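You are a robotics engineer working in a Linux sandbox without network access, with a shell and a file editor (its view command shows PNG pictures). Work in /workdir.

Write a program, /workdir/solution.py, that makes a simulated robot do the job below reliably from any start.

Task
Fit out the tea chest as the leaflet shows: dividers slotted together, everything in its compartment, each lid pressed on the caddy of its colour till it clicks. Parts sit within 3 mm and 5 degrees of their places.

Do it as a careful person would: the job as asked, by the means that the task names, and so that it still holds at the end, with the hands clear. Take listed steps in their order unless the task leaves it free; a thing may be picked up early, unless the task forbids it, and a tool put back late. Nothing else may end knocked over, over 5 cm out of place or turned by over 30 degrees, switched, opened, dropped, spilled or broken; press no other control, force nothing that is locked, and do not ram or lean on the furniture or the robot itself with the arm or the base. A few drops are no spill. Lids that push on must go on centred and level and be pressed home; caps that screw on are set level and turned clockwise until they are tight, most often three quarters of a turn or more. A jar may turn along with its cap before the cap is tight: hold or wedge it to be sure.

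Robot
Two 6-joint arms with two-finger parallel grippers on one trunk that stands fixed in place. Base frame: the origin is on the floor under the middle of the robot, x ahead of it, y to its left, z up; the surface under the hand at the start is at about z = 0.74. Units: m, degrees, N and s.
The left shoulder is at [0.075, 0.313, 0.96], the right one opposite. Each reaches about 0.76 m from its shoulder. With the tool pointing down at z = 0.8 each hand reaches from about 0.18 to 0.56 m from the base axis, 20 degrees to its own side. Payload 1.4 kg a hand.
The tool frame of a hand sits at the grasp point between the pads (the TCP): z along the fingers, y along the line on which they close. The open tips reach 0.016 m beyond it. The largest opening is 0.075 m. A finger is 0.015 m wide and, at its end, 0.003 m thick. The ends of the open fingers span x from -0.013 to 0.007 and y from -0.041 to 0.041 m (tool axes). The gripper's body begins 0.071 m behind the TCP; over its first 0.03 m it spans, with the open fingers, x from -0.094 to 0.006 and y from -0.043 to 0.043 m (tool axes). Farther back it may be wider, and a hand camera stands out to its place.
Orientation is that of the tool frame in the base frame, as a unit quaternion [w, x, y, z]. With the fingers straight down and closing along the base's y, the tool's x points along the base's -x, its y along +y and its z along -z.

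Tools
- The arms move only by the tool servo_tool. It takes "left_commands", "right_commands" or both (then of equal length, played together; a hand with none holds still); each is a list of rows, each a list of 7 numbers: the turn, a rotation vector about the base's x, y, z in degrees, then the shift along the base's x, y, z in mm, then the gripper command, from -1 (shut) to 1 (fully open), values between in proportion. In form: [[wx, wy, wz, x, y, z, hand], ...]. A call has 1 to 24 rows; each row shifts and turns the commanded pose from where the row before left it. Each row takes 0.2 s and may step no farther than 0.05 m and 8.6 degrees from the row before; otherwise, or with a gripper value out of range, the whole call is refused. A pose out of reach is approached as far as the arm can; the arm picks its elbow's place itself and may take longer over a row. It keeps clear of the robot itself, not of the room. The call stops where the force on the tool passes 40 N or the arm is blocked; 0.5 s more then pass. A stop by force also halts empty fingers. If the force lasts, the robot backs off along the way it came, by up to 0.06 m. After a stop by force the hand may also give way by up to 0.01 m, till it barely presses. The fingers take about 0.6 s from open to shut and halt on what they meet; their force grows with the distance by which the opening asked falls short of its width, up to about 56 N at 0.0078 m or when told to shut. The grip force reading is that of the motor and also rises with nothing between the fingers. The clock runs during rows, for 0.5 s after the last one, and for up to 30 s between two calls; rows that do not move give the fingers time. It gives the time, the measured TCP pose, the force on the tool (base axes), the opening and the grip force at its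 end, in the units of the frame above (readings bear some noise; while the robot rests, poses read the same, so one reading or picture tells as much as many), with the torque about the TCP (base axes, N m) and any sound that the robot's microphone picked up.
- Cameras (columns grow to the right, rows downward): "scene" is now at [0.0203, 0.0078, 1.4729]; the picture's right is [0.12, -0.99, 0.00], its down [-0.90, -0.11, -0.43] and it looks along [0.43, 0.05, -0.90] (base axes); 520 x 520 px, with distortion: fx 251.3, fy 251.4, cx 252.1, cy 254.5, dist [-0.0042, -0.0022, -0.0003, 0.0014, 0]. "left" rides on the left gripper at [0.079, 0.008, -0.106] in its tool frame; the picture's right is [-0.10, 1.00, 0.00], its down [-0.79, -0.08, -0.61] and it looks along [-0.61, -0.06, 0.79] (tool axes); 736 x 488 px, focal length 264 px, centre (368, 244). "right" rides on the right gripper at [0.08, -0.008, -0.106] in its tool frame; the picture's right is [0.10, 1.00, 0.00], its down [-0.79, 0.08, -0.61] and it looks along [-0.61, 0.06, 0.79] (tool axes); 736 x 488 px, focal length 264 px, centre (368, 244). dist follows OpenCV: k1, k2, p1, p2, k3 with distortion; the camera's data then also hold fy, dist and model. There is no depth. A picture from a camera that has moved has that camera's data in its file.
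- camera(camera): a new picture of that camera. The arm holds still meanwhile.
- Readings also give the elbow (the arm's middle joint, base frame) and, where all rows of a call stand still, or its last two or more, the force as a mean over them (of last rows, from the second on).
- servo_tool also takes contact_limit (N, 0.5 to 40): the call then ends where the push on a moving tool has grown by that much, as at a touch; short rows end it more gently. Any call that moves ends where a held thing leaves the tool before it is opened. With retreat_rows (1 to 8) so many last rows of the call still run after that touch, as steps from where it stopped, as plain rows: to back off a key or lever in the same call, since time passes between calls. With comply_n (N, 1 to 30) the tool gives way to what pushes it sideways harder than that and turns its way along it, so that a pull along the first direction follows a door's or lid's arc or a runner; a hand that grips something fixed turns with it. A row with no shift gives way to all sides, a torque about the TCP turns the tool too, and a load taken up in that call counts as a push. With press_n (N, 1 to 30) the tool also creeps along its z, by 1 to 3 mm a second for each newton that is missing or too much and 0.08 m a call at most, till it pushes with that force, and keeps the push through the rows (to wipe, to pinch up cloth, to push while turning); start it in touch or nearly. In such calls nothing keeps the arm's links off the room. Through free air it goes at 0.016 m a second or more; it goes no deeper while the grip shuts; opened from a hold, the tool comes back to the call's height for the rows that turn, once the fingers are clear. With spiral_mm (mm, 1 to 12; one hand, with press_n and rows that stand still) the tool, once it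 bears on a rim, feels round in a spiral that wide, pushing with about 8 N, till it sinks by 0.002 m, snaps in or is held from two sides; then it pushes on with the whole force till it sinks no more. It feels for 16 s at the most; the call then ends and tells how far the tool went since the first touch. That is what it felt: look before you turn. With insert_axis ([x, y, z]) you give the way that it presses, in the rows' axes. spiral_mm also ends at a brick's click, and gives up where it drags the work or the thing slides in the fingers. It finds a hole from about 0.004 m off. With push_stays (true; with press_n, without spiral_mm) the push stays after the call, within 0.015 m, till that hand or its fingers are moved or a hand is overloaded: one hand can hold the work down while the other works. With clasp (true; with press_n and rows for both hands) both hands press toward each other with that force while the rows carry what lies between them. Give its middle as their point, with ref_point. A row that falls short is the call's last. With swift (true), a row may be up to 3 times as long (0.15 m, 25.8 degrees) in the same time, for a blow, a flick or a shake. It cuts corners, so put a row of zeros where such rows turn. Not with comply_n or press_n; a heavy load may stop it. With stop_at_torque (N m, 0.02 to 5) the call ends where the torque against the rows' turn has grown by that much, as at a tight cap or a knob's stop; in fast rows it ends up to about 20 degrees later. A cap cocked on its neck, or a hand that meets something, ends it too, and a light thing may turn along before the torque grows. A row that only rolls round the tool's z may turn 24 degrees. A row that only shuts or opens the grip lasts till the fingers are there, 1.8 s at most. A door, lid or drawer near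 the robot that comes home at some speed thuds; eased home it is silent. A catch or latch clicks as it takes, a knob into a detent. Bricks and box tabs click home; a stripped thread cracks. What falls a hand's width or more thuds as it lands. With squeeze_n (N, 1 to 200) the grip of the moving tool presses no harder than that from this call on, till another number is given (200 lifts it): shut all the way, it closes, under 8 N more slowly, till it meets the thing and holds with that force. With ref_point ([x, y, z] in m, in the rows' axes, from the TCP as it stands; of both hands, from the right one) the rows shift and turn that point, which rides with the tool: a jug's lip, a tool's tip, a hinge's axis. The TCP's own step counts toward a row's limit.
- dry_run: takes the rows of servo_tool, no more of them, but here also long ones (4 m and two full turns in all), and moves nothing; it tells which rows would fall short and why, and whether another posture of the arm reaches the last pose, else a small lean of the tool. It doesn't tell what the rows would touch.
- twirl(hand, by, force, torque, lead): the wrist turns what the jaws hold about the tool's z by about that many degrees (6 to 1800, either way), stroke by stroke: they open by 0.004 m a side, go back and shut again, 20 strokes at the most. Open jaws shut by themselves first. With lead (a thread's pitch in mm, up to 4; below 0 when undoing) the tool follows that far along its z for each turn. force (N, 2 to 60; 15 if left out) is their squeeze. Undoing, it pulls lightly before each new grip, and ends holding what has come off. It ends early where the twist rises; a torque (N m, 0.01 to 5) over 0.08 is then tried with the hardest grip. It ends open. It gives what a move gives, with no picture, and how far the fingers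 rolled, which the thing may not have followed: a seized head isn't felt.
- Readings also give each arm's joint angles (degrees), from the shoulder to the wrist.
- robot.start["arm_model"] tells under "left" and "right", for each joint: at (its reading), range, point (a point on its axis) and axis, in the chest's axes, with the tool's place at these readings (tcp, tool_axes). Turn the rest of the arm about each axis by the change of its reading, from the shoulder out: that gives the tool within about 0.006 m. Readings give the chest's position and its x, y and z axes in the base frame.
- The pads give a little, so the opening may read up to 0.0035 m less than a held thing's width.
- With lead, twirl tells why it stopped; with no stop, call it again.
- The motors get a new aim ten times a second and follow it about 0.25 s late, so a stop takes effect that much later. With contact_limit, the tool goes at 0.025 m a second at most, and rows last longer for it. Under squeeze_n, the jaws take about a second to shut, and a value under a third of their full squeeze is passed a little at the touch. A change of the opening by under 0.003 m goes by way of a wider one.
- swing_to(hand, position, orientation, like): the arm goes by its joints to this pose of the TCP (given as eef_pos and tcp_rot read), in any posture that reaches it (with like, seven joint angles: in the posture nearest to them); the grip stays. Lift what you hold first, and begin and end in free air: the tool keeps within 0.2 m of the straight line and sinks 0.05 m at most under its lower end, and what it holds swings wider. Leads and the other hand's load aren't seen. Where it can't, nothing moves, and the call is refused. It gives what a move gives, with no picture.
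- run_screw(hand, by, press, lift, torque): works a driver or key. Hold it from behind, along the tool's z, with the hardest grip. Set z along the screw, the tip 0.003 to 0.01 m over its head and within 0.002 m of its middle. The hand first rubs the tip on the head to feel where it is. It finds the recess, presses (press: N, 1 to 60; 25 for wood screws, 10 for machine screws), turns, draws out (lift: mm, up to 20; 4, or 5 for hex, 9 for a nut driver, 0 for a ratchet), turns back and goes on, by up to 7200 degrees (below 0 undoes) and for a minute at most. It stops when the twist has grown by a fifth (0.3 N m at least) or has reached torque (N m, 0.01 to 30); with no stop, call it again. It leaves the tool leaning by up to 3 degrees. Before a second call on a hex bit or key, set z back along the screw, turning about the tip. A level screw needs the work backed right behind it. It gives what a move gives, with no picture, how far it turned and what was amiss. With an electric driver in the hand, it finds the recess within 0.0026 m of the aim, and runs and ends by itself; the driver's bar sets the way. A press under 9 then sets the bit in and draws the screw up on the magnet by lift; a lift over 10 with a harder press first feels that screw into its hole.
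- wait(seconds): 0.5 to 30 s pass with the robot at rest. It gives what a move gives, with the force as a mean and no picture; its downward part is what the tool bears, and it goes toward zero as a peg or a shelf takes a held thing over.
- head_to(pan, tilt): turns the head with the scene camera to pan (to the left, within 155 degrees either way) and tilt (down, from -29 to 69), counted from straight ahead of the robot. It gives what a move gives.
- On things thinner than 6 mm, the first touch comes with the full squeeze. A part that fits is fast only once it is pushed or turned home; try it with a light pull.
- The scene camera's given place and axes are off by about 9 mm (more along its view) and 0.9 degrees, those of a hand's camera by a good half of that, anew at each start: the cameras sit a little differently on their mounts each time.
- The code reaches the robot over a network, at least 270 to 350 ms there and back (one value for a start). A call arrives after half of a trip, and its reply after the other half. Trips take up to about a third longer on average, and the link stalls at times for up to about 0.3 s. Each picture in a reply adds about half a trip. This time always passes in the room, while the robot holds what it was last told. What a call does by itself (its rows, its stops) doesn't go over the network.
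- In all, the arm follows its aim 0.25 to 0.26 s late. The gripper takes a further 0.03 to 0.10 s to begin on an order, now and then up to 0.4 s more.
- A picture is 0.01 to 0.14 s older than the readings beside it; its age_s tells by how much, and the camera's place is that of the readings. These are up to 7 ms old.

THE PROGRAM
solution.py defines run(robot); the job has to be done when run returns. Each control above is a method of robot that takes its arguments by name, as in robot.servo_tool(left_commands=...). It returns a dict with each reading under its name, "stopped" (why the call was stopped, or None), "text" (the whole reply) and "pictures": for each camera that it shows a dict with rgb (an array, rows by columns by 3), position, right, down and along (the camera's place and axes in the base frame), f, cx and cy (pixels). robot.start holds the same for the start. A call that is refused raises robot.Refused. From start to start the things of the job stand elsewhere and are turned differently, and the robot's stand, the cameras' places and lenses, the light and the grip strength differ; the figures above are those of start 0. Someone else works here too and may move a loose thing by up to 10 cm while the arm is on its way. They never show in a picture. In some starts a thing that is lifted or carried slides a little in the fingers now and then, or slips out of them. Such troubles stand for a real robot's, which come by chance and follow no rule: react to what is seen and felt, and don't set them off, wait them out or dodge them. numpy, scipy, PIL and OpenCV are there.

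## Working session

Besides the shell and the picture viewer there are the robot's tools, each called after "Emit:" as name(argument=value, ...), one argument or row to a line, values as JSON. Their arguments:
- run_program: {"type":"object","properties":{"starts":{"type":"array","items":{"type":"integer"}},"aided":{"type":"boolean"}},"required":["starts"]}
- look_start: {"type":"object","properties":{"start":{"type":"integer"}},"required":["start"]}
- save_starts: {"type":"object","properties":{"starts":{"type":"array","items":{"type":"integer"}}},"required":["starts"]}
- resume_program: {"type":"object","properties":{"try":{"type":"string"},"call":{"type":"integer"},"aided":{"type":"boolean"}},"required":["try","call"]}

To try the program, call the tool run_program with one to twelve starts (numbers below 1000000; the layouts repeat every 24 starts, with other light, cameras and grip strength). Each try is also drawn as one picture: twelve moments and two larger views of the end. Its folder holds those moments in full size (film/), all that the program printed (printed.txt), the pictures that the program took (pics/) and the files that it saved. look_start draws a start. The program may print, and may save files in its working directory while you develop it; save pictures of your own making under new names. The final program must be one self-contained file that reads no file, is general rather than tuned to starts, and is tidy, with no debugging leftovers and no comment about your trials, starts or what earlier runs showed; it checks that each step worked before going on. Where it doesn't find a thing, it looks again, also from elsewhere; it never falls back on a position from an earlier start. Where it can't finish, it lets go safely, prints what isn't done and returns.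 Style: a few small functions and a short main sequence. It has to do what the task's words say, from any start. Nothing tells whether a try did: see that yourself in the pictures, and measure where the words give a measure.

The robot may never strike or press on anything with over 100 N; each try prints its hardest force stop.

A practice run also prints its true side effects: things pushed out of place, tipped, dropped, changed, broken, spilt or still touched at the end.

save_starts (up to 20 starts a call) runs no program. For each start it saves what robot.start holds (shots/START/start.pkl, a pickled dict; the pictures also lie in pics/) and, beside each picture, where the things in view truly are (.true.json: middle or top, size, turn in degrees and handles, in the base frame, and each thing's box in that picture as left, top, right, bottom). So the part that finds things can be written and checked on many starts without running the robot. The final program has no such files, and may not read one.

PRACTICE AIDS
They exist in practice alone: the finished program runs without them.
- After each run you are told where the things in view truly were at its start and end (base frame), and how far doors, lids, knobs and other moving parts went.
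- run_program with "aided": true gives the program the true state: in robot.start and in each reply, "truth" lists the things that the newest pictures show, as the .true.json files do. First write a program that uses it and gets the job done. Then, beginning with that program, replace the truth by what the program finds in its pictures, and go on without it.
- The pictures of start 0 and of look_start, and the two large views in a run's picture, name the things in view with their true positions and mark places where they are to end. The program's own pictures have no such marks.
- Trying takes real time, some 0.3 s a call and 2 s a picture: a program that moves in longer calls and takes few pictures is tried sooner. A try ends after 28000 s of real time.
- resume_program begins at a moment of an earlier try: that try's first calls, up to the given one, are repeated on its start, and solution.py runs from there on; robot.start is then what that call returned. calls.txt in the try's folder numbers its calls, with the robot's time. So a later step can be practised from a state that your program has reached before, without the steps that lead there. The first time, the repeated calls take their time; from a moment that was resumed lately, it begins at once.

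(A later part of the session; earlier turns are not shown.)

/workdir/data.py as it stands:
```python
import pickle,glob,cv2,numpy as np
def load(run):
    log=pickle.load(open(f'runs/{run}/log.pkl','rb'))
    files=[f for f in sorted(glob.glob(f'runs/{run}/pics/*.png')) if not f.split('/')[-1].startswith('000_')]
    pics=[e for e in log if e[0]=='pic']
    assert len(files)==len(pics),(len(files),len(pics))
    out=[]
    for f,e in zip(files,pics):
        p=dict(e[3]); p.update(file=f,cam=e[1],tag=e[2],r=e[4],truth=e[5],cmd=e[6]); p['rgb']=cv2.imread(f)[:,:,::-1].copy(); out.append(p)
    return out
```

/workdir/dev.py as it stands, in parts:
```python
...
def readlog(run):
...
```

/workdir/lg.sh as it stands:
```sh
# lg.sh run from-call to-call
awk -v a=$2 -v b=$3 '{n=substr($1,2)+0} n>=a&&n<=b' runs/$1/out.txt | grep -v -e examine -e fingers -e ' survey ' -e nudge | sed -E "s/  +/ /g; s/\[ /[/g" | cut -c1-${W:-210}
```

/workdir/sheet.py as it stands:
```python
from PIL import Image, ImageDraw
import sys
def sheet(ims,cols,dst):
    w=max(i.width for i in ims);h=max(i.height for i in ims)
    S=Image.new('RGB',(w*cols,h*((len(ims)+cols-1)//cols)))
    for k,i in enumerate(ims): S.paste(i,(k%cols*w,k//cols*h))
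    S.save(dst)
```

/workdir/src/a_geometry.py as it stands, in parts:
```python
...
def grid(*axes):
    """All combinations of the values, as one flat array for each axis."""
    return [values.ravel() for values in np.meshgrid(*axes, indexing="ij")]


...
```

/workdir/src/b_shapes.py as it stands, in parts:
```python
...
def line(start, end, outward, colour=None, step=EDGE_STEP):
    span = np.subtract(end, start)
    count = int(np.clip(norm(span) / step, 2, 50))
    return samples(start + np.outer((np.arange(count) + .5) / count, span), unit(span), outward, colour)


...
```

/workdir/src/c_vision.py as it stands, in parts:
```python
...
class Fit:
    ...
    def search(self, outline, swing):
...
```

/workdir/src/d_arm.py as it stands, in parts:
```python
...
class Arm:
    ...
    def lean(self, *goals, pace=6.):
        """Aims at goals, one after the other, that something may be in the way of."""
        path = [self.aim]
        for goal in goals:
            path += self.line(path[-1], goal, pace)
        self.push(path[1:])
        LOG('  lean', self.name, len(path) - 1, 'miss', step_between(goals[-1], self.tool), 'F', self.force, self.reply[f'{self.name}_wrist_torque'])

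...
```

View /workdir/v/a.png

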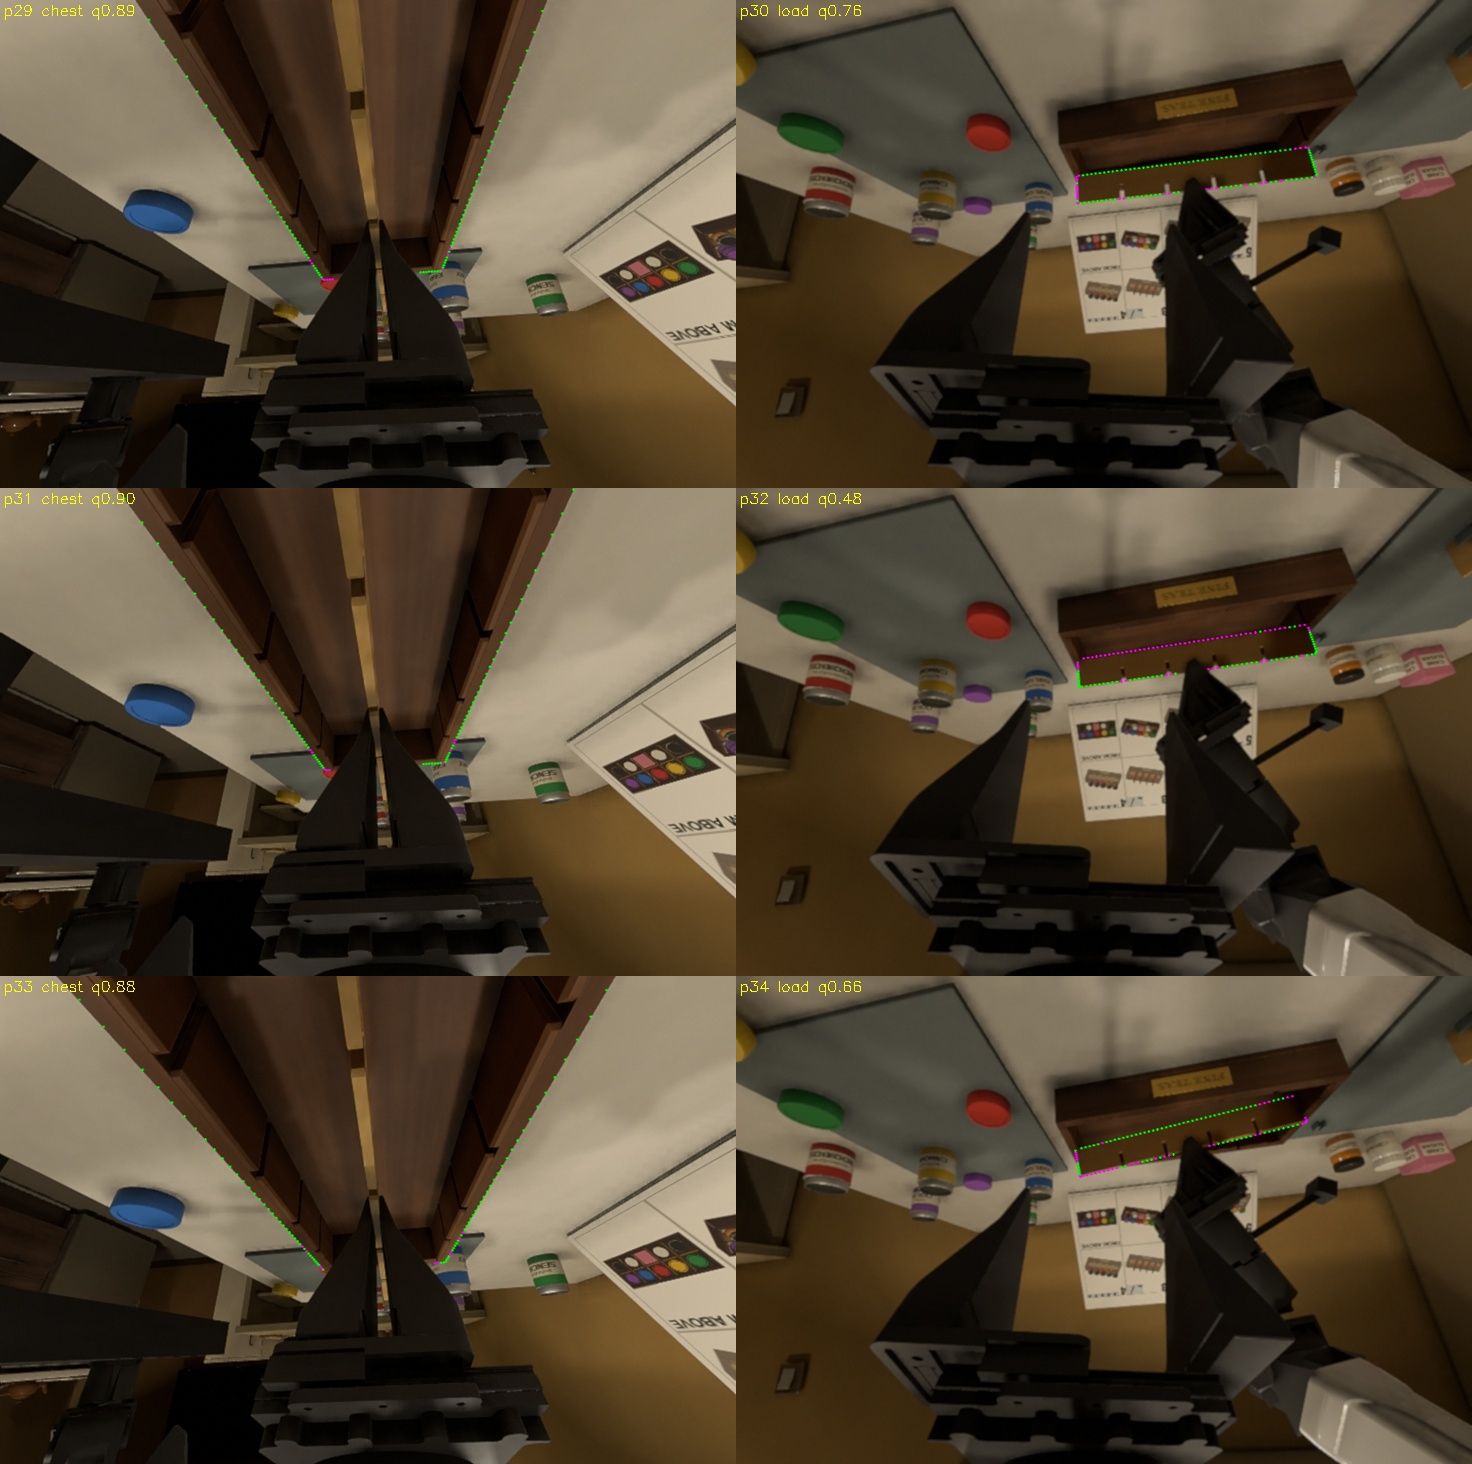

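```bash
cd /workdir && for r in 50 56 57 63; do echo == $r; grep -e "\] hover" -e "\] aimed" -e "\] entered" -e "\] down" -e SETBACK -e "\] seated" runs/014_start$r/out.txt | awk '/caddy/{exit} {print}' | sed -E "s/  +/ /g; s/\[ /[/g; s/ p[0-9]+ t[0-9]+//" | grep -v hover | cut -c1-100 | head -$( [ $r = 63 ] && echo 90 || echo 30); done
```

```text
== 50
[77] aimed [1.31 -0.35 42.53 -0.2 -0.37 0.14] 0 0 0
[80] entered [0.37 0.2 30.11 -1.44 -0.1 -0.15] [-7.84 -7.34]
[83] down [0.3 0.08 1.5 -0.9 -0.58 -0.15] [0.07 2.94]
[86] down [5.05 -0.12 1.04 0.22 -0.45 -0.11] [-0.07 2.15]
[89] down [0.82 -0.27 2.02 -0.66 -0.86 -0.16] [-0.11 4.15]
[92] down [1.22 -0.5 2.26 -0.91 -0.91 -0.27] [0.01 4.51]
[95] down [0.13 -0.24 1.8 -0.39 -0.79 -0.16] [-0.15 3.75]
[95] SETBACK the wood long divider does not go down
[109] aimed [-0.9 -0.98 41.18 -0.24 0.03 0.1 ] 0 0 0
[112] entered [1.1 0.24 29.83 -0.74 -0.2 -0.09] [-8.36 -7.37]
[115] down [-0.81 0.24 -0.17 -0.23 0.12 -0.22] [0.13 -0.46]
[118] seated [-0.05 0.01 -0.51 0.01 0.06 -0.01] [-0.35 -0.67] 0.88 0.80
[134] aimed [-0.23 -0.54 41.61 -0.1 0.04 0.1 ] 0 0 0
[137] entered [-0.4 -0.36 29. -0.26 -0.14 0.01] [-8.84 -8.56]
[140] down [0.59 0.41 -0.31 0.08 -0.22 0.29] [-0.53 -0.09]
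[143] seated [-0.25 0. -0.71 0.01 0.05 0. ] [-0.66 -0.76] 0.84 0.60
[159] aimed [0.17 -0.13 39.89 -0.02 0.02 -0.24] 0 0 0
[162] entered [-0.08 -0.36 27.87 0.09 -0.81 0.34] [-10.65 -9.01]
[165] down [-0.46 0. 0.22 0.16 -0.55 0.05] [-0.33 0.77]
[168] seated [-0.12 -0. -0.6 0.01 -0.19 -0. ] [-0.79 -0.41] 0.73 0.60
[187] aimed [-1.32 0.4 39.88 0.05 0.25 -0.18] 0 0 0
[190] entered [0.17 -0.88 34.71 -0.2 -0.41 0.23] [-3.4 -2.58]
[195] aimed [0.12 0.23 42.92 -0.1 0.01 0.18] -0.63 0 0
[198] entered [-1.15 -0.73 28.37 -0.02 -0.85 0.06] [-10.18 -8.48]
[201] down [1.46 -0.64 1.99 0.14 -1.61 -0.22] [0.38 3.61]
[204] down [1.74 -0.67 0.92 -0.04 -0.52 0.07] [0.4 1.44]
[207] seated [-0.06 0. 0.12 -0. -0.37 -0. ] [-0.25 0.49] 0.67 0.49
[223] aimed [-0.26 0.47 41.58 0.19 -0.03 0.02] 0 0 0
[226] entered [-0.77 -0.11 26.71 0.41 -0.46 -0.48] [-11.45 -10.52]
[229] down [1.17 0.03 0.34 -0.08 -0.49 -0.06] [-0.16 0.83]
== 56
[75] aimed [-0.04 0.62 42.12 0.14 0.04 -0.06] 0 0 0
[78] entered [-1.03 -1.14 34.82 0.75 0.53 0.15] [-1.56 -4.19]
[81] aimed [0.14 0.05 43.32 -0.17 0. -0.08] 0.30 0 0
[84] entered [0.03 -0.78 36.55 -0.7 -0.14 -0.04] [-1.49 -0.81]
[91] aimed [0.12 0.57 43.15 0.01 0.12 -0.02] -0.30 1.50 -1.50
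[94] entered [-2.2 -1.31 34.52 -0.72 1.34 -0.69] [0.11 -6.47]
[97] aimed [-0.44 0.5 40.4 0.25 0.27 0.12] 0.30 -1.50 1.50
[100] entered [-0.16 -0.81 34.07 -0.04 1.54 0.69] [0.16 -7.43]
[108] aimed [0.11 -0.24 41.67 0.1 0.19 -0.13] 0.64 1.50 1.50
[111] entered [-2.36 -2.32 34.19 -0.16 1.5 -0.48] [0.2 -7.23]
[120] aimed [-0.34 -0.4 42.09 -0.17 0.22 -0.14] 0.30 -1.50 -1.50
[123] entered [-2.53 -4.85 35.38 -0. 1. -0.29] [0.16 -4.8 ]
[123] SETBACK the wood long divider does not find its grooves
[134] aimed [0.18 -0.57 42. -0.17 -0.02 0.05] 0 0 0
[137] entered [-2.86 -4.66 35.55 -0.17 0.75 -0.5 ] [-0.3 -3.99]
[146] aimed [-0.18 -0.71 43.13 0.01 -0.02 -0.24] 0.30 0 0
[149] entered [1.23 0.62 29.56 0.02 -0.2 0.2 ] [-8.63 -7.65]
[152] down [-3.02 0.54 0.85 0.09 0.3 -0.01] [1.59 0.11]
[155] seated [-0.17 0.01 -0.2 0.01 -0.02 -0.02] [-0.25 -0.16] 0.69 0.81
[172] aimed [-0.64 -0.17 40.51 0.06 0.16 -0.06] 0 0 0
[175] entered [0.45 -0.37 32.48 0.29 -0.84 0.09] [-6.06 -4.38]
[178] down [-0.9 -0.03 -0.04 0.12 -0.63 0.23] [-0.67 0.59]
[181] seated [0.13 0.01 -0.49 0.01 -0.02 -0. ] [-0.51 -0.48] 0.85 0.58
[202] aimed [-1.07 -1.25 40.36 -0.03 0.36 -0.24] 0 0 0
[205] entered [0.43 0.14 25.54 -0.25 0.07 0.12] [-12.09 -12.23]
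[208] down [2.7 -0.43 -0.54 -0.22 -0.36 0.15] [-0.9 -0.18]
[211] seated [-0.07 0. -0.11 0. -0.26 0.01] [-0.37 0.15] 0.75 0.64
[230] aimed [-1.13 1.62 39.55 0.21 0.07 -0.09] 0 0 0
[233] entered [0.42 -0.36 33.47 -0.18 -0.6 -0.06] [-4.83 -3.63]
[236] down [0.11 -0.38 3.19 -0.08 -0.76 0.15] [2.43 3.95]
== 57
[72] aimed [-0.1 0.27 42.56 0.12 -0.05 -0.11] 0 0 0
[75] entered [5.15 -0.3 33.53 0.13 -1.53 -0.49] [-7.95 -0.39]
[84] aimed [-1.35 0.48 42.44 0.04 0.02 0.13] -0.30 0 0
[87] entered [0.71 0.57 32.15 -0.27 -1.51 0.19] [-9.28 -1.82]
[96] aimed [-1.02 -0.31 40.86 0. 0.09 0.19] -0.30 1.50 -1.50
[99] entered [5.07 -1.17 30.71 -0.09 -2.96 -1.12] [-14.31 0.33]
[108] aimed [-2.29 -2.38 37.78 -0.51 0.33 -0.09] -0.30 -1.50 1.50
[111] entered [-1.82 -4.07 36.11 -0.51 -0.02 0.38] [-1.62 -1.55]
[120] aimed [-0.07 1.31 44.27 -0.06 -0.05 0.06] 0.30 1.50 1.50
[123] entered [1.25 -0.81 32.78 -0.16 -1.39 -0.19] [-8.36 -1.48]
[128] aimed [0.28 0.24 42.26 0. -0.04 0.19] -0.30 -1.50 -1.50
[131] entered [0.67 -1.42 34.64 0.28 0.77 0.41] [-1.16 -4.96]
[131] SETBACK the wood long divider does not find its grooves
[145] aimed [0.52 -1.63 38.48 -0.05 0.1 0.15] 0 0 0
[148] entered [2.35 1.51 31.36 0.12 -2.62 0.46] [-12.82 0.14]
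[157] aimed [0.51 2.25 42.96 0.43 -0.46 -0.15] -0.30 0 0
[160] entered [4.21 3.78 35.17 1.08 -0.99 -0.3 ] [-4.97 -0.09]
[169] aimed [-2.35 -5.23 37.39 -0.84 0.46 -0.05] -0.30 1.50 -1.50
[172] entered [-2.88 -4.74 36.38 -0.79 0.45 -0.75] [-0.21 -2.42]
[181] aimed [-1.16 -1.48 43.6 0.04 0.14 -0.02] 0.30 -1.50 1.50
[184] entered [-2.48 -1.99 29.6 -0.22 3.25 0.84] [-0.07 -16.13]
[193] aimed [-1.89 -2.49 37.09 -0.87 0.33 0.14] 0.30 1.50 1.50
[196] entered [-0.58 0.33 29.13 0.04 -0.15 0.01] [-8.93 -8.21]
[199] down [2.21 0.08 -0.17 0.47 -0.04 0.05] [-0.28 -0.06]
[202] seated [-0.11 0.01 0.01 0.01 -0.12 0.01] [-0.29 0.31] 0.76 0.68
[221] aimed [2.8 -0.33 47.22 -0.45 -0.38 0.16] 0 0 0
[224] entered [2.04 -2.98 36.85 -0.33 -1.09 -0.49] [-1.94 0.25]
[233] aimed [-1.31 0.37 39.62 0.27 0.42 0.26] 0 0 0
[236] entered [-0.71 0.15 26.88 0.22 -0.1 -0.4 ] [-10.92 -10.71]
[239] down [1.73 0.08 -0.25 0.05 -0.3 0.09] [-0.56 0.05]
== 63
[72] aimed [-0.39 0.15 42.1 -0.02 0.16 -0.05] 0 0 0
[75] entered [0.32 -0.17 25.39 0.39 0.34 0.04] [-11.48 -13.14]
[78] down [-3.32 0.06 0.27 0.34 0.04 -0.06] [0.38 0.16]
[81] seated [-0.02 -0. 0.16 0. -0.04 0. ] [0.06 0.26] 0.82 0.43
[100] aimed [0.26 1.16 41.08 0.09 -0.1 -0.16] 0 0 0
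[103] entered [-0.95 -0.01 27.11 0.14 0.14 0.09] [-10.45 -10.73]
[106] down [-1.83 0.07 0.32 0.48 -0.19 0.2 ] [0.13 0.51]
[109] seated [0.22 0.02 0.26 0.02 0.05 -0. ] [0.31 0.21] 0.82 0.61
[125] aimed [-0. -0.66 41.32 -0.13 -0.46 -0.13] 0 0 0
[128] entered [1.16 0.68 34.61 0.03 -0.33 0.12] [-3.42 -2.76]
[134] aimed [-0.26 -0.3 41.33 -0.18 0.17 0.14] -0.30 0 0
[137] entered [1.09 0.42 33.64 0.67 -1.36 0.19] [-5.43 -2.69]
[140] aimed [0.26 -0.03 43.61 0.52 -0.03 -0.08] -0.30 1.50 -1.50
[143] entered [3.69 1.05 35.43 0.28 -1.04 -1.32] [-3.31 -1.24]
[147] aimed [-0.07 -0.06 43.33 -0.02 0.1 0.22] -0.30 -1.50 1.50
[150] entered [1.91 0.62 35.12 0.72 -0.62 0.94] [-3.21 -1.95]
[156] aimed [0.1 -0.45 42.49 0.07 -0.03 -0.15] -0.30 1.50 1.50
[159] entered [2.98 4.6 36.47 0.69 -1.3 0.46] [-2.54 0.08]
[166] aimed [0.29 -0.46 43.52 0.12 -0.21 -0.05] 0.30 -1.50 -1.50
[169] entered [4.99 -0.63 34.77 0.36 -1.17 -0.01] [-4.1 -1.76]
[169] SETBACK the wood short divider does not find its grooves
[179] aimed [-0.12 0.26 42.46 -0.14 -0.29 0.03] 0 0 0
[182] entered [1.21 0.53 35.06 0.56 -1.07 0.09] [-3.72 -1.56]
[188] aimed [0.54 0.2 42.72 0.13 -0.16 -0.19] -0.30 0 0
[191] entered [1.14 0.44 34.83 0.6 -0.86 0.06] [-3.73 -2.01]
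[200] aimed [0.68 0.35 42.84 0.12 0.16 0.08] -0.30 1.50 -1.50
[203] entered [1.92 2.47 36.16 0.62 -0.58 -1.73] [-2.11 -0.97]
[207] aimed [-0.18 0.23 42.53 -0.32 0.12 0.08] 0.30 -1.50 1.50
[210] entered [4.56 0.96 35.85 0.72 -1.02 1.36] [-2.88 -0.82]
[218] aimed [0.05 -0.37 43.22 -0.04 -0.13 0.03] -0.30 1.50 1.50
[221] entered [0.63 4.96 37.86 0.62 -0.91 0.35] [-0.75 1.07]
[225] aimed [0.62 -0.08 42.93 -0.1 -0.24 0.2 ] 0.30 -1.50 -1.50
[228] entered [5.66 0.45 35.82 1.18 -0.87 -0.35] [-2.75 -1.01]
[228] SETBACK the wood short divider does not find its grooves
[242] aimed [-0.95 0.06 40.32 -0.12 0.15 0.12] 0 0 0
[245] entered [0.82 -0.25 26.98 -0.15 -3.34 -0.01] [-14.07 -7.36]
[248] down [-1.38 0.29 1.55 0.15 1.84 -0.18] [3.4 -0.29]
[251] down [-0.39 0.24 -0.71 0.29 -0.77 -0.15] [-1.48 0.06]
[254] seated [-0.2 0.02 -0.38 0.02 -0.13 -0. ] [-0.51 -0.25] 0.88 0.69
[269] aimed [0.17 -0.41 43.38 -0.08 0. -0.17] 0 0 0
[272] entered [-0.13 -0.24 30.75 -0.16 -0.23 -0. ] [-7.18 -6.72]
[275] down [1.39 -0.74 0.82 0.23 -0.88 -0.35] [-0.06 1.7 ]
[278] seated [0. -0. -0.31 -0. 0.12 0. ] [-0.19 -0.43] 0.82 0.61
[298] aimed [-0.05 -1.01 41.8 -0.02 0.02 -0.06] 0 0 0
[301] entered [0.51 -0.21 27.67 0.32 -0.4 -0.21] [-10.43 -9.64]
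[304] down [-0.07 -0.17 0.26 -0.22 -0.43 -0.06] [-0.18 0.69]
[307] seated [0.07 -0. 0.12 -0. -0.32 -0.01] [-0.2 0.44] 0.80 0.60
[788] SETBACK the white jar is not where it was
```

```bash
cd /workdir && cat > ti.py <<'EOF'
from dev import *
R=[]
for run in sorted(glob.glob('runs/01[2345]*')):
    kind=None; seq=[]
    for l in open(run+'/out.txt'):
        m=re.search(r'PLAN wood (\w+) divider',l)
        if m: kind=m[1]
        A=[np.array(x.split(),float) for x in re.findall(r'\[([-\d\. ]+)\]',l.split(']',1)[1])] if re.search(r'\] +(aimed|entered|lean|down|side)',l) else None
        if '] aimed' in l: aim=A[0]; off=[float(x) for x in l.split()[-3:]]
        if ']   lean' in l: lean=A
        if ']   side' in l: side=A[0]; q=float(l.split(' q ')[1].split()[0])
        if '] entered' in l: R.append(dict(run=run[5:],call=l.split()[0][1:],kind=kind,aim=aim,off=off,lean=lean[0],F=lean[1],pos=A[0],h=A[1],q=q,down=[]))
        if '] down' in l: R[-1]['down'].append(A[1].max())
pickle.dump(R,open('/tmp/ti.pkl','wb'))
for b in('012','013','014'):
  for kind in('long','short'):
    S=[r for r in R if r['run'].startswith(b) and r['kind']==kind]; F=[r for r in S if r['off'][1:]==[0,0]]
    print(b,kind,'dips',len(S),'entered',sum(bool(r['down']) for r in S),'| plain',len(F),sum(bool(r['down']) for r in F),'downs',np.bincount([len(r['down']) for r in S])[1:])
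for kind in('long','short'):
    print(kind,np.sort([r['h'].max() for r in R if r['kind']==kind]).round(1))
    print(' aim sd',np.array([r['aim'] for r in R if r['kind']==kind]).std(0))
EOF
python3 ti.py
```

```text
Traceback (most recent call last):
  File "/workdir/ti.py", line 12, in <module>
    if '] entered' in l: R.append(dict(run=run[5:],call=l.split()[0][1:],kind=kind,aim=aim,off=off,lean=lean[0],F=lean[1],pos=A[0],h=A[1],q=q,down=[]))
                                                                                       ^^^
NameError: name 'aim' is not defined. Did you mean: 'Arm'?
```

```bash
cd /workdir && W=170 sh lg.sh 014_start63 120 145 | grep -v -e TRUTH -e ' move '; python3 - <<'EOF'
from dev import *
L=readlog('014_start63')
for k in (128,137,143,182,191,245):
    print(k,[(t['name'][:5],t['centre'],t['yaw'],t['tilt']) for t in L[k][2].get('truth') or [] if 'divider' in t['name'] and t['centre'][1]<0])
EOF
```

```text
[122 p49 t286] chest right [-0.79 1.44 -0.38 -0.15 0.04 0.15] q 0.85 shown 0.93 [0.32 0.32 0.32 0.1 0.11 0.1 ]
[123 p50 t286] chest left [0.47 -1.21 0.05 0.05 -0. -0.23] q 0.92 shown 0.85 [0.35 0.34 0.34 0.11 0.12 0.11]
[123 p50 t286] load wood short divider [-0.3 -0.11 0.39 -0.02 -2.97 -0.15] q 0.75 0.97 shown 0.53 [0.72 0.36 2.05 0.2 2.4 0.25]
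[123 p50 t286] side wood short divider [2.41 -0. -0.56 0. 2.44 0. ] q 0.61 0.87 shown 0.90 [0.37 0.32 0.36 0.1 0.24 0.1 ]
[123 p50 t286] hover [-1.74 -0.47 42.32 -0.01 -0.41 -0.89] [4.21 5.03]
[125 p50 t290] aimed [-0. -0.66 41.32 -0.13 -0.46 -0.13] 0 0 0
[126 p50 t292] lean right 2 miss [0.79 -0.69 5.31 -0.27 -0.2 -0.07] F [-2.2 0.1 4.3] [-0.02, -0.07, -0.06]
[127 p51 t292] chest right [1.21 -1.27 -0.97 -0.05 0.09 -0.19] q 0.87 shown 0.93 [0.32 0.32 0.32 0.1 0.11 0.1 ]
[128 p52 t292] chest left [-0.12 0.38 0.12 0.06 -0.03 -0.03] q 0.93 shown 0.86 [0.35 0.34 0.34 0.11 0.13 0.11]
[128 p52 t292] load wood short divider [-2.61 -0.21 1.15 -0.21 0.79 0.07] q 0.86 0.87 shown 0.44 [1.57 0.37 2.25 0.22 2.36 0.29]
[128 p52 t292] side wood short divider [0.59 -0. -1.5 0. -0.89 0. ] q 0.65 0.84 shown 0.81 [0.38 0.32 0.38 0.1 0.26 0.1 ]
[128 p52 t292] entered [1.16 0.68 34.61 0.03 -0.33 0.12] [-3.42 -2.76]
[130 p53 t295] chest right [0.57 -0.51 0.26 -0.09 -0.01 -0.03] q 0.87 shown 0.93 [0.32 0.32 0.32 0.1 0.11 0.1 ]
[131 p54 t295] chest left [-0.63 0.87 0.15 0.04 -0.03 -0. ] q 0.92 shown 0.85 [0.35 0.34 0.34 0.11 0.12 0.11]
[131 p54 t295] load wood short divider [-0.55 -0.15 2.03 -0.14 1.46 -0.05] q 0.83 0.99 shown 0.53 [0.65 0.36 2.17 0.19 1.56 0.25]
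[131 p54 t295] side wood short divider [0.75 -0. -1.92 0. -1.25 0. ] q 0.71 0.86 shown 0.90 [0.37 0.32 0.36 0.1 0.21 0.1 ]
[131 p54 t295] hover [-0.94 -0.6 40.65 -0.47 0.65 0.11] [3.6 2.29]
[134 p54 t300] aimed [-0.26 -0.3 41.33 -0.18 0.17 0.14] -0.30 0 0
[135 p54 t301] lean right 2 miss [0.3 0.43 4.82 0.35 -1.01 0.1 ] F [-2.1 0.1 2.1] [-0.01, -0.06, 0.0]
[136 p55 t301] chest right [-0.13 0.26 -0.76 -0.12 0.07 0.06] q 0.85 shown 0.93 [0.32 0.32 0.32 0.1 0.11 0.1 ]
[137 p56 t301] chest left [-0.09 0.68 0.1 0.04 -0.03 -0.01] q 0.92 shown 0.85 [0.35 0.34 0.34 0.11 0.12 0.11]
[137 p56 t301] load wood short divider [0.01 -0.32 -0.08 -0.37 0.32 -0.04] q 0.74 0.82 shown 0.45 [2.11 0.37 2.87 0.27 3.66 0.32]
[137 p56 t301] side wood short divider [-0.14 -0. -0.08 0. -0.66 0. ] q 0.65 0.84 shown 0.79 [0.39 0.32 0.37 0.1 0.26 0.1 ]
[137 p56 t301] entered [1.09 0.42 33.64 0.67 -1.36 0.19] [-5.43 -2.69]
[139 p57 t304] chest right [-0.44 1.76 0.37 -0.11 0. 0.22] q 0.88 shown 0.93 [0.32 0.32 0.32 0.1 0.11 0.1 ]
[140 p58 t304] chest left [0.35 -1.03 0.1 0.05 -0.02 -0.23] q 0.92 shown 0.86 [0.35 0.34 0.34 0.11 0.12 0.11]
[140 p58 t304] load wood short divider [-0.28 -0.25 1.19 -0.26 1.17 -0.05] q 0.84 0.96 shown 0.54 [0.7 0.36 2.2 0.2 1.57 0.25]
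[140 p58 t304] side wood short divider [0.2 -0. -0.96 0. -0.98 0. ] q 0.67 0.89 shown 0.90 [0.36 0.32 0.36 0.1 0.23 0.1 ]
[140 p58 t304] hover [-0.04 -0.04 43.61 0.52 -0.04 -1.58] [5.88 5.95]
[140 p58 t304] aimed [0.26 -0.03 43.61 0.52 -0.03 -0.08] -0.30 1.50 -1.50
[141 p58 t307] lean right 3 miss [3.39 0.73 6.61 0.17 -0.96 0.22] F [0. -1.6 3.1] [-0.01, 0.09, 0.03]
[142 p59 t307] chest right [-0.32 0.03 -0.71 -0.11 0.08 -0.03] q 0.86 shown 0.92 [0.32 0.32 0.32 0.1 0.11 0.1 ]
[143 p60 t307] chest left [0.62 -0.97 0.22 0.05 -0.06 -0.19] q 0.92 shown 0.87 [0.35 0.34 0.34 0.11 0.12 0.11]
[143 p60 t307] load wood short divider [-0.87 -0.23 1.16 -0.19 0.04 -0. ] q 0.80 0.87 shown 0.45 [1.48 0.37 2.27 0.22 2.35 0.28]
[143 p60 t307] side wood short divider [1.01 -0. -1.17 0. -0.13 0. ] q 0.70 0.86 shown 0.81 [0.38 0.32 0.36 0.1 0.24 0.1 ]
[143 p60 t307] entered [3.69 1.05 35.43 0.28 -1.04 -1.32] [-3.31 -1.24]
[145 p61 t310] chest right [0.82 -2.03 0.31 -0.15 -0. -0.31] q 0.90 shown 0.96 [0.32 0.32 0.32 0.1 0.11 0.1 ]
128 [('long ', [0.514, -0.117, 0.767], 90.0, 1), ('short', [0.513, -0.201, 0.767], 0.0, 0), ('short', [0.515, -0.144, 0.803], 0.0, 1)]
137 [('long ', [0.514, -0.117, 0.767], 90.0, 0), ('short', [0.514, -0.201, 0.767], 0.0, 0), ('short', [0.514, -0.144, 0.802], 0.0, 2)]
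143 [('long ', [0.514, -0.116, 0.767], 90.0, 0), ('short', [0.514, -0.201, 0.767], 0.0, 0), ('short', [0.517, -0.144, 0.804], -1.0, 2)]
182 [('long ', [0.516, -0.116, 0.767], 90.0, 0), ('short', [0.515, -0.2, 0.767], 0.0, 0), ('short', [0.517, -0.144, 0.803], 0.0, 1)]
191 [('long ', [0.517, -0.116, 0.767], 90.0, 0), ('short', [0.517, -0.2, 0.767], 0.0, 0), ('short', [0.518, -0.143, 0.803], 1.0, 1)]
245 [('long ', [0.517, -0.116, 0.767], 90.0, 0), ('short', [0.517, -0.2, 0.767], 0.0, 0), ('short', [0.517, -0.144, 0.795], 0.0, 1)]
```

```bash
cd /workdir && sed -i "s/runs\/01\[2345\]\*/runs\/01[345]*/; s/for b in('012','013','014')/for b in('013','014','015')/" ti.py && python3 ti.py 2>&1 | tail -30; ls runs/014_start63/pics | sed -n '52,56p'; python3 - <<'EOF'
from dev import *
L=readlog('014_start63'); ims=[]
for k in (122,127,123,128):
    im=Image.open(L[k][2]['file']); ims.append(im)
sheet(ims,2,'v/a.png')
EOF
```

```text
013 long dips 17 entered 8 | plain 13 8 downs [8]
013 short dips 64 entered 30 | plain 49 26 downs [27  2  0  0  1]
014 long dips 37 entered 11 | plain 20 8 downs [8 1 0 0 2]
014 short dips 67 entered 36 | plain 54 35 downs [31  4  1]
015 long dips 0 entered 0 | plain 0 0 downs []
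015 short dips 0 entered 0 | plain 0 0 downs []
long [-16.9 -13.  -12.4 -11.5 -10.5 -10.2 -10.2 -10.  -10.   -9.2  -9.2  -8.2  -7.6  -7.4  -7.3  -6.9  -6.   -5.4  -3.4  -2.   -1.8  -1.8  -1.8  -1.7  -1.6  -1.6  -1.5  -1.2
  -1.1  -1.1  -0.9  -0.8  -0.4  -0.4  -0.3  -0.3  -0.3  -0.3  -0.2  -0.1  -0.1  -0.1  -0.1   0.    0.    0.1   0.1   0.2   0.2   0.2   0.2   0.2   0.3   0.4]
 aim sd [0.84 1.26 1.98 0.26 0.2  0.12]
short [-15.6 -15.3 -14.2 -13.3 -13.  -12.1 -12.  -11.5 -11.5 -11.3 -11.  -10.9 -10.8 -10.7 -10.7 -10.6 -10.6 -10.5 -10.5 -10.5 -10.5 -10.4 -10.4 -10.4 -10.3 -10.2 -10.2 -10.1
 -10.1  -9.9  -9.8  -9.6  -9.6  -9.5  -9.3  -9.   -9.   -8.9  -8.9  -8.8  -8.8  -8.6  -8.5  -8.4  -8.2  -8.2  -8.1  -8.   -7.7  -7.5  -7.4  -7.4  -7.3  -7.3  -7.1  -7.1
  -6.9  -6.7  -6.5  -5.5  -5.3  -5.2  -4.9  -4.4  -3.8  -3.6  -2.8  -2.8  -2.8  -2.7  -2.7  -2.6  -2.5  -2.   -2.   -1.8  -1.8  -1.7  -1.7  -1.6  -1.6  -1.6  -1.5  -1.5
  -1.4  -1.4  -1.4  -1.4  -1.4  -1.2  -1.2  -1.2  -1.2  -1.   -1.   -1.   -1.   -0.9  -0.8  -0.8  -0.8  -0.8  -0.8  -0.7  -0.7  -0.6  -0.6  -0.6  -0.5  -0.5  -0.5  -0.4
  -0.4  -0.3  -0.3  -0.3  -0.1  -0.1  -0.1  -0.1  -0.1  -0.    0.    0.1   0.1   0.2   0.2   0.3   0.7   1.    1.1]
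 aim sd [0.65 0.55 1.41 0.18 0.19 0.14]
066_right.png
068_right.json
068_right.png
071_right.json
071_right.png
```

View /workdir/v/a.png

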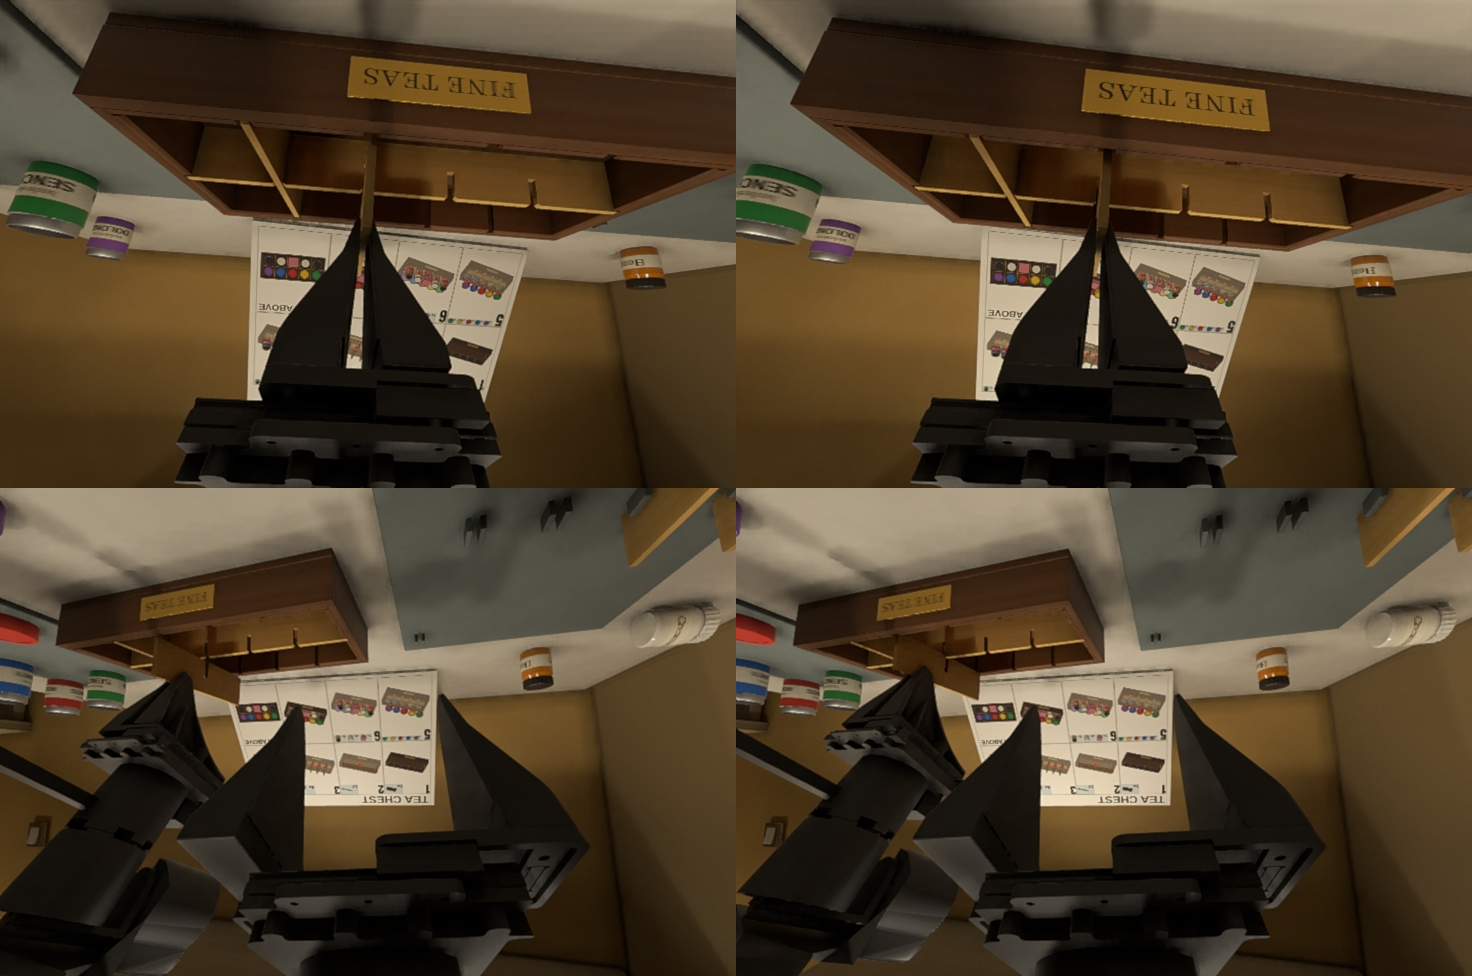

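```bash
cd /workdir && cat > tj.py <<'EOF'
from dev import *
R=pickle.load(open('/tmp/ti.pkl','rb'))
import matplotlib; matplotlib.use('Agg'); import matplotlib.pyplot as plt
f,ax=plt.subplots(2,3,figsize=(16,10))
for i,kind in enumerate(('long','short')):
    S=[r for r in R if r['kind']==kind and r['off'][1:]==[0,0]]
    h=np.array([r['h'].max() for r in S]); c=np.where(h<-4.2,'g',np.where(h<-.9,'orange','r'))
    P=np.array([r['pos'] for r in S]); A=np.array([r['aim'] for r in S])+np.array([[r['off'][0],0,0,0,0,0] for r in S]); 
    ax[i,0].scatter(P[:,0],P[:,1],c=c); ax[i,0].set_title(kind+' after'); ax[i,1].scatter(A[:,0],A[:,1],c=c); ax[i,1].set_title('aimed')
    ax[i,2].scatter(P[:,0],h,c=c); ax[i,2].set_title('x after vs h')
    for a in ax[i]: a.grid()
    for g in ('g','orange','r'): print(kind,g,(c==g).sum(),'after',P[c==g].mean(0),P[c==g].std(0),'aim',A[c==g].mean(0),A[c==g].std(0))
plt.tight_layout(); plt.savefig('v/a.png',dpi=80)
EOF
python3 tj.py
```

```text
Traceback (most recent call last):
  File "/workdir/tj.py", line 3, in <module>
    import matplotlib; matplotlib.use('Agg'); import matplotlib.pyplot as plt
    ^^^^^^^^^^^^^^^^^
ModuleNotFoundError: No module named 'matplotlib'
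```

```bash
cd /workdir && cat > tj.py <<'EOF'
from dev import *
R=pickle.load(open('/tmp/ti.pkl','rb'))
im=np.full((1000,1500,3),255,'u1')
def plot(i,j,x,y,c,title,sx=50,sy=50):
    o=np.array([250+500*j,250+500*i])
    for k in range(-4,5):
        cv2.line(im,(o[0]+50*k,o[1]-230),(o[0]+50*k,o[1]+230),(150,150,150) if k==0 else (225,225,225)); cv2.line(im,(o[0]-230,o[1]+50*k),(o[0]+230,o[1]+50*k),(150,150,150) if k==0 else (225,225,225))
    for a,b,g in zip(x,y,c): cv2.circle(im,(int(o[0]+np.clip(a*sx,-240,240)),int(o[1]-np.clip(b*sy,-240,240))),4,{'g':(0,160,0),'orange':(0,160,255),'r':(0,0,220)}[g],-1)
    cv2.putText(im,title,(o[0]-230,o[1]-230),0,.6,(0,0,0))
for i,kind in enumerate(('long','short')):
    S=[r for r in R if r['kind']==kind and r['off'][1:]==[0,0]]
    h=np.array([r['h'].max() for r in S]); c=np.where(h<-4.2,'g',np.where(h<-.9,'orange','r'))
    P=np.array([r['pos'] for r in S]); A=np.array([r['aim'] for r in S])+np.array([[r['off'][0],0,0,0,0,0] for r in S]); 
    plot(i,0,P[:,0],P[:,1],c,kind+' after'); plot(i,1,A[:,0],A[:,1],c,'aimed'); plot(i,2,P[:,0],h+4,c,'x after vs h+4',50,25)
    for g in ('g','orange','r'): print(kind,g,(c==g).sum(),'after',P[c==g].mean(0),P[c==g].std(0),'aim',A[c==g].mean(0),A[c==g].std(0))
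cv2.imwrite('v/a.png',im)
EOF
python3 tj.py
```

```text
long g 15 after [ 0.25 -0.04 27.36 -0.13 -0.08  0.02] [0.58 0.33 2.75 0.48 0.26 0.1 ] aim [ 0.06 -0.   42.02 -0.01 -0.02 -0.04] [0.76 0.59 1.13 0.18 0.14 0.13]
long orange 7 after [ 1.27  0.05 33.75  0.08 -0.67 -0.06] [2.41 0.91 1.44 0.54 0.84 0.24] aim [ 0.16  0.61 43.09  0.07 -0.07 -0.03] [1.13 1.18 2.53 0.22 0.17 0.11]
long r 11 after [ 1.57 -0.   34.31 -0.14 -0.64 -0.22] [3.51 2.09 2.15 0.55 1.47 0.36] aim [ 0.12  0.13 41.29  0.02 -0.02  0.01] [0.32 0.89 1.51 0.17 0.21 0.13]
short g 59 after [-0.39 -0.16 27.93 -0.   -0.32 -0.1 ] [0.46 0.44 2.19 0.27 0.53 0.25] aim [-0.1  -0.04 41.74  0.03  0.02 -0.  ] [0.54 0.5  1.16 0.14 0.16 0.14]
short orange 24 after [ 0.94 -0.07 35.02  0.03 -0.69  0.02] [0.82 0.64 0.82 0.28 0.33 0.3 ] aim [-0.16 -0.04 41.65 -0.02 -0.07 -0.06] [0.62 0.51 1.33 0.15 0.19 0.13]
short r 20 after [ 2.16 -0.59 36.54 -0.24 -0.97  0.04] [1.81 1.29 0.44 0.23 0.63 0.31] aim [ 0.38 -0.32 42.46 -0.1  -0.11  0.03] [1.09 0.82 2.1  0.23 0.23 0.15]
```

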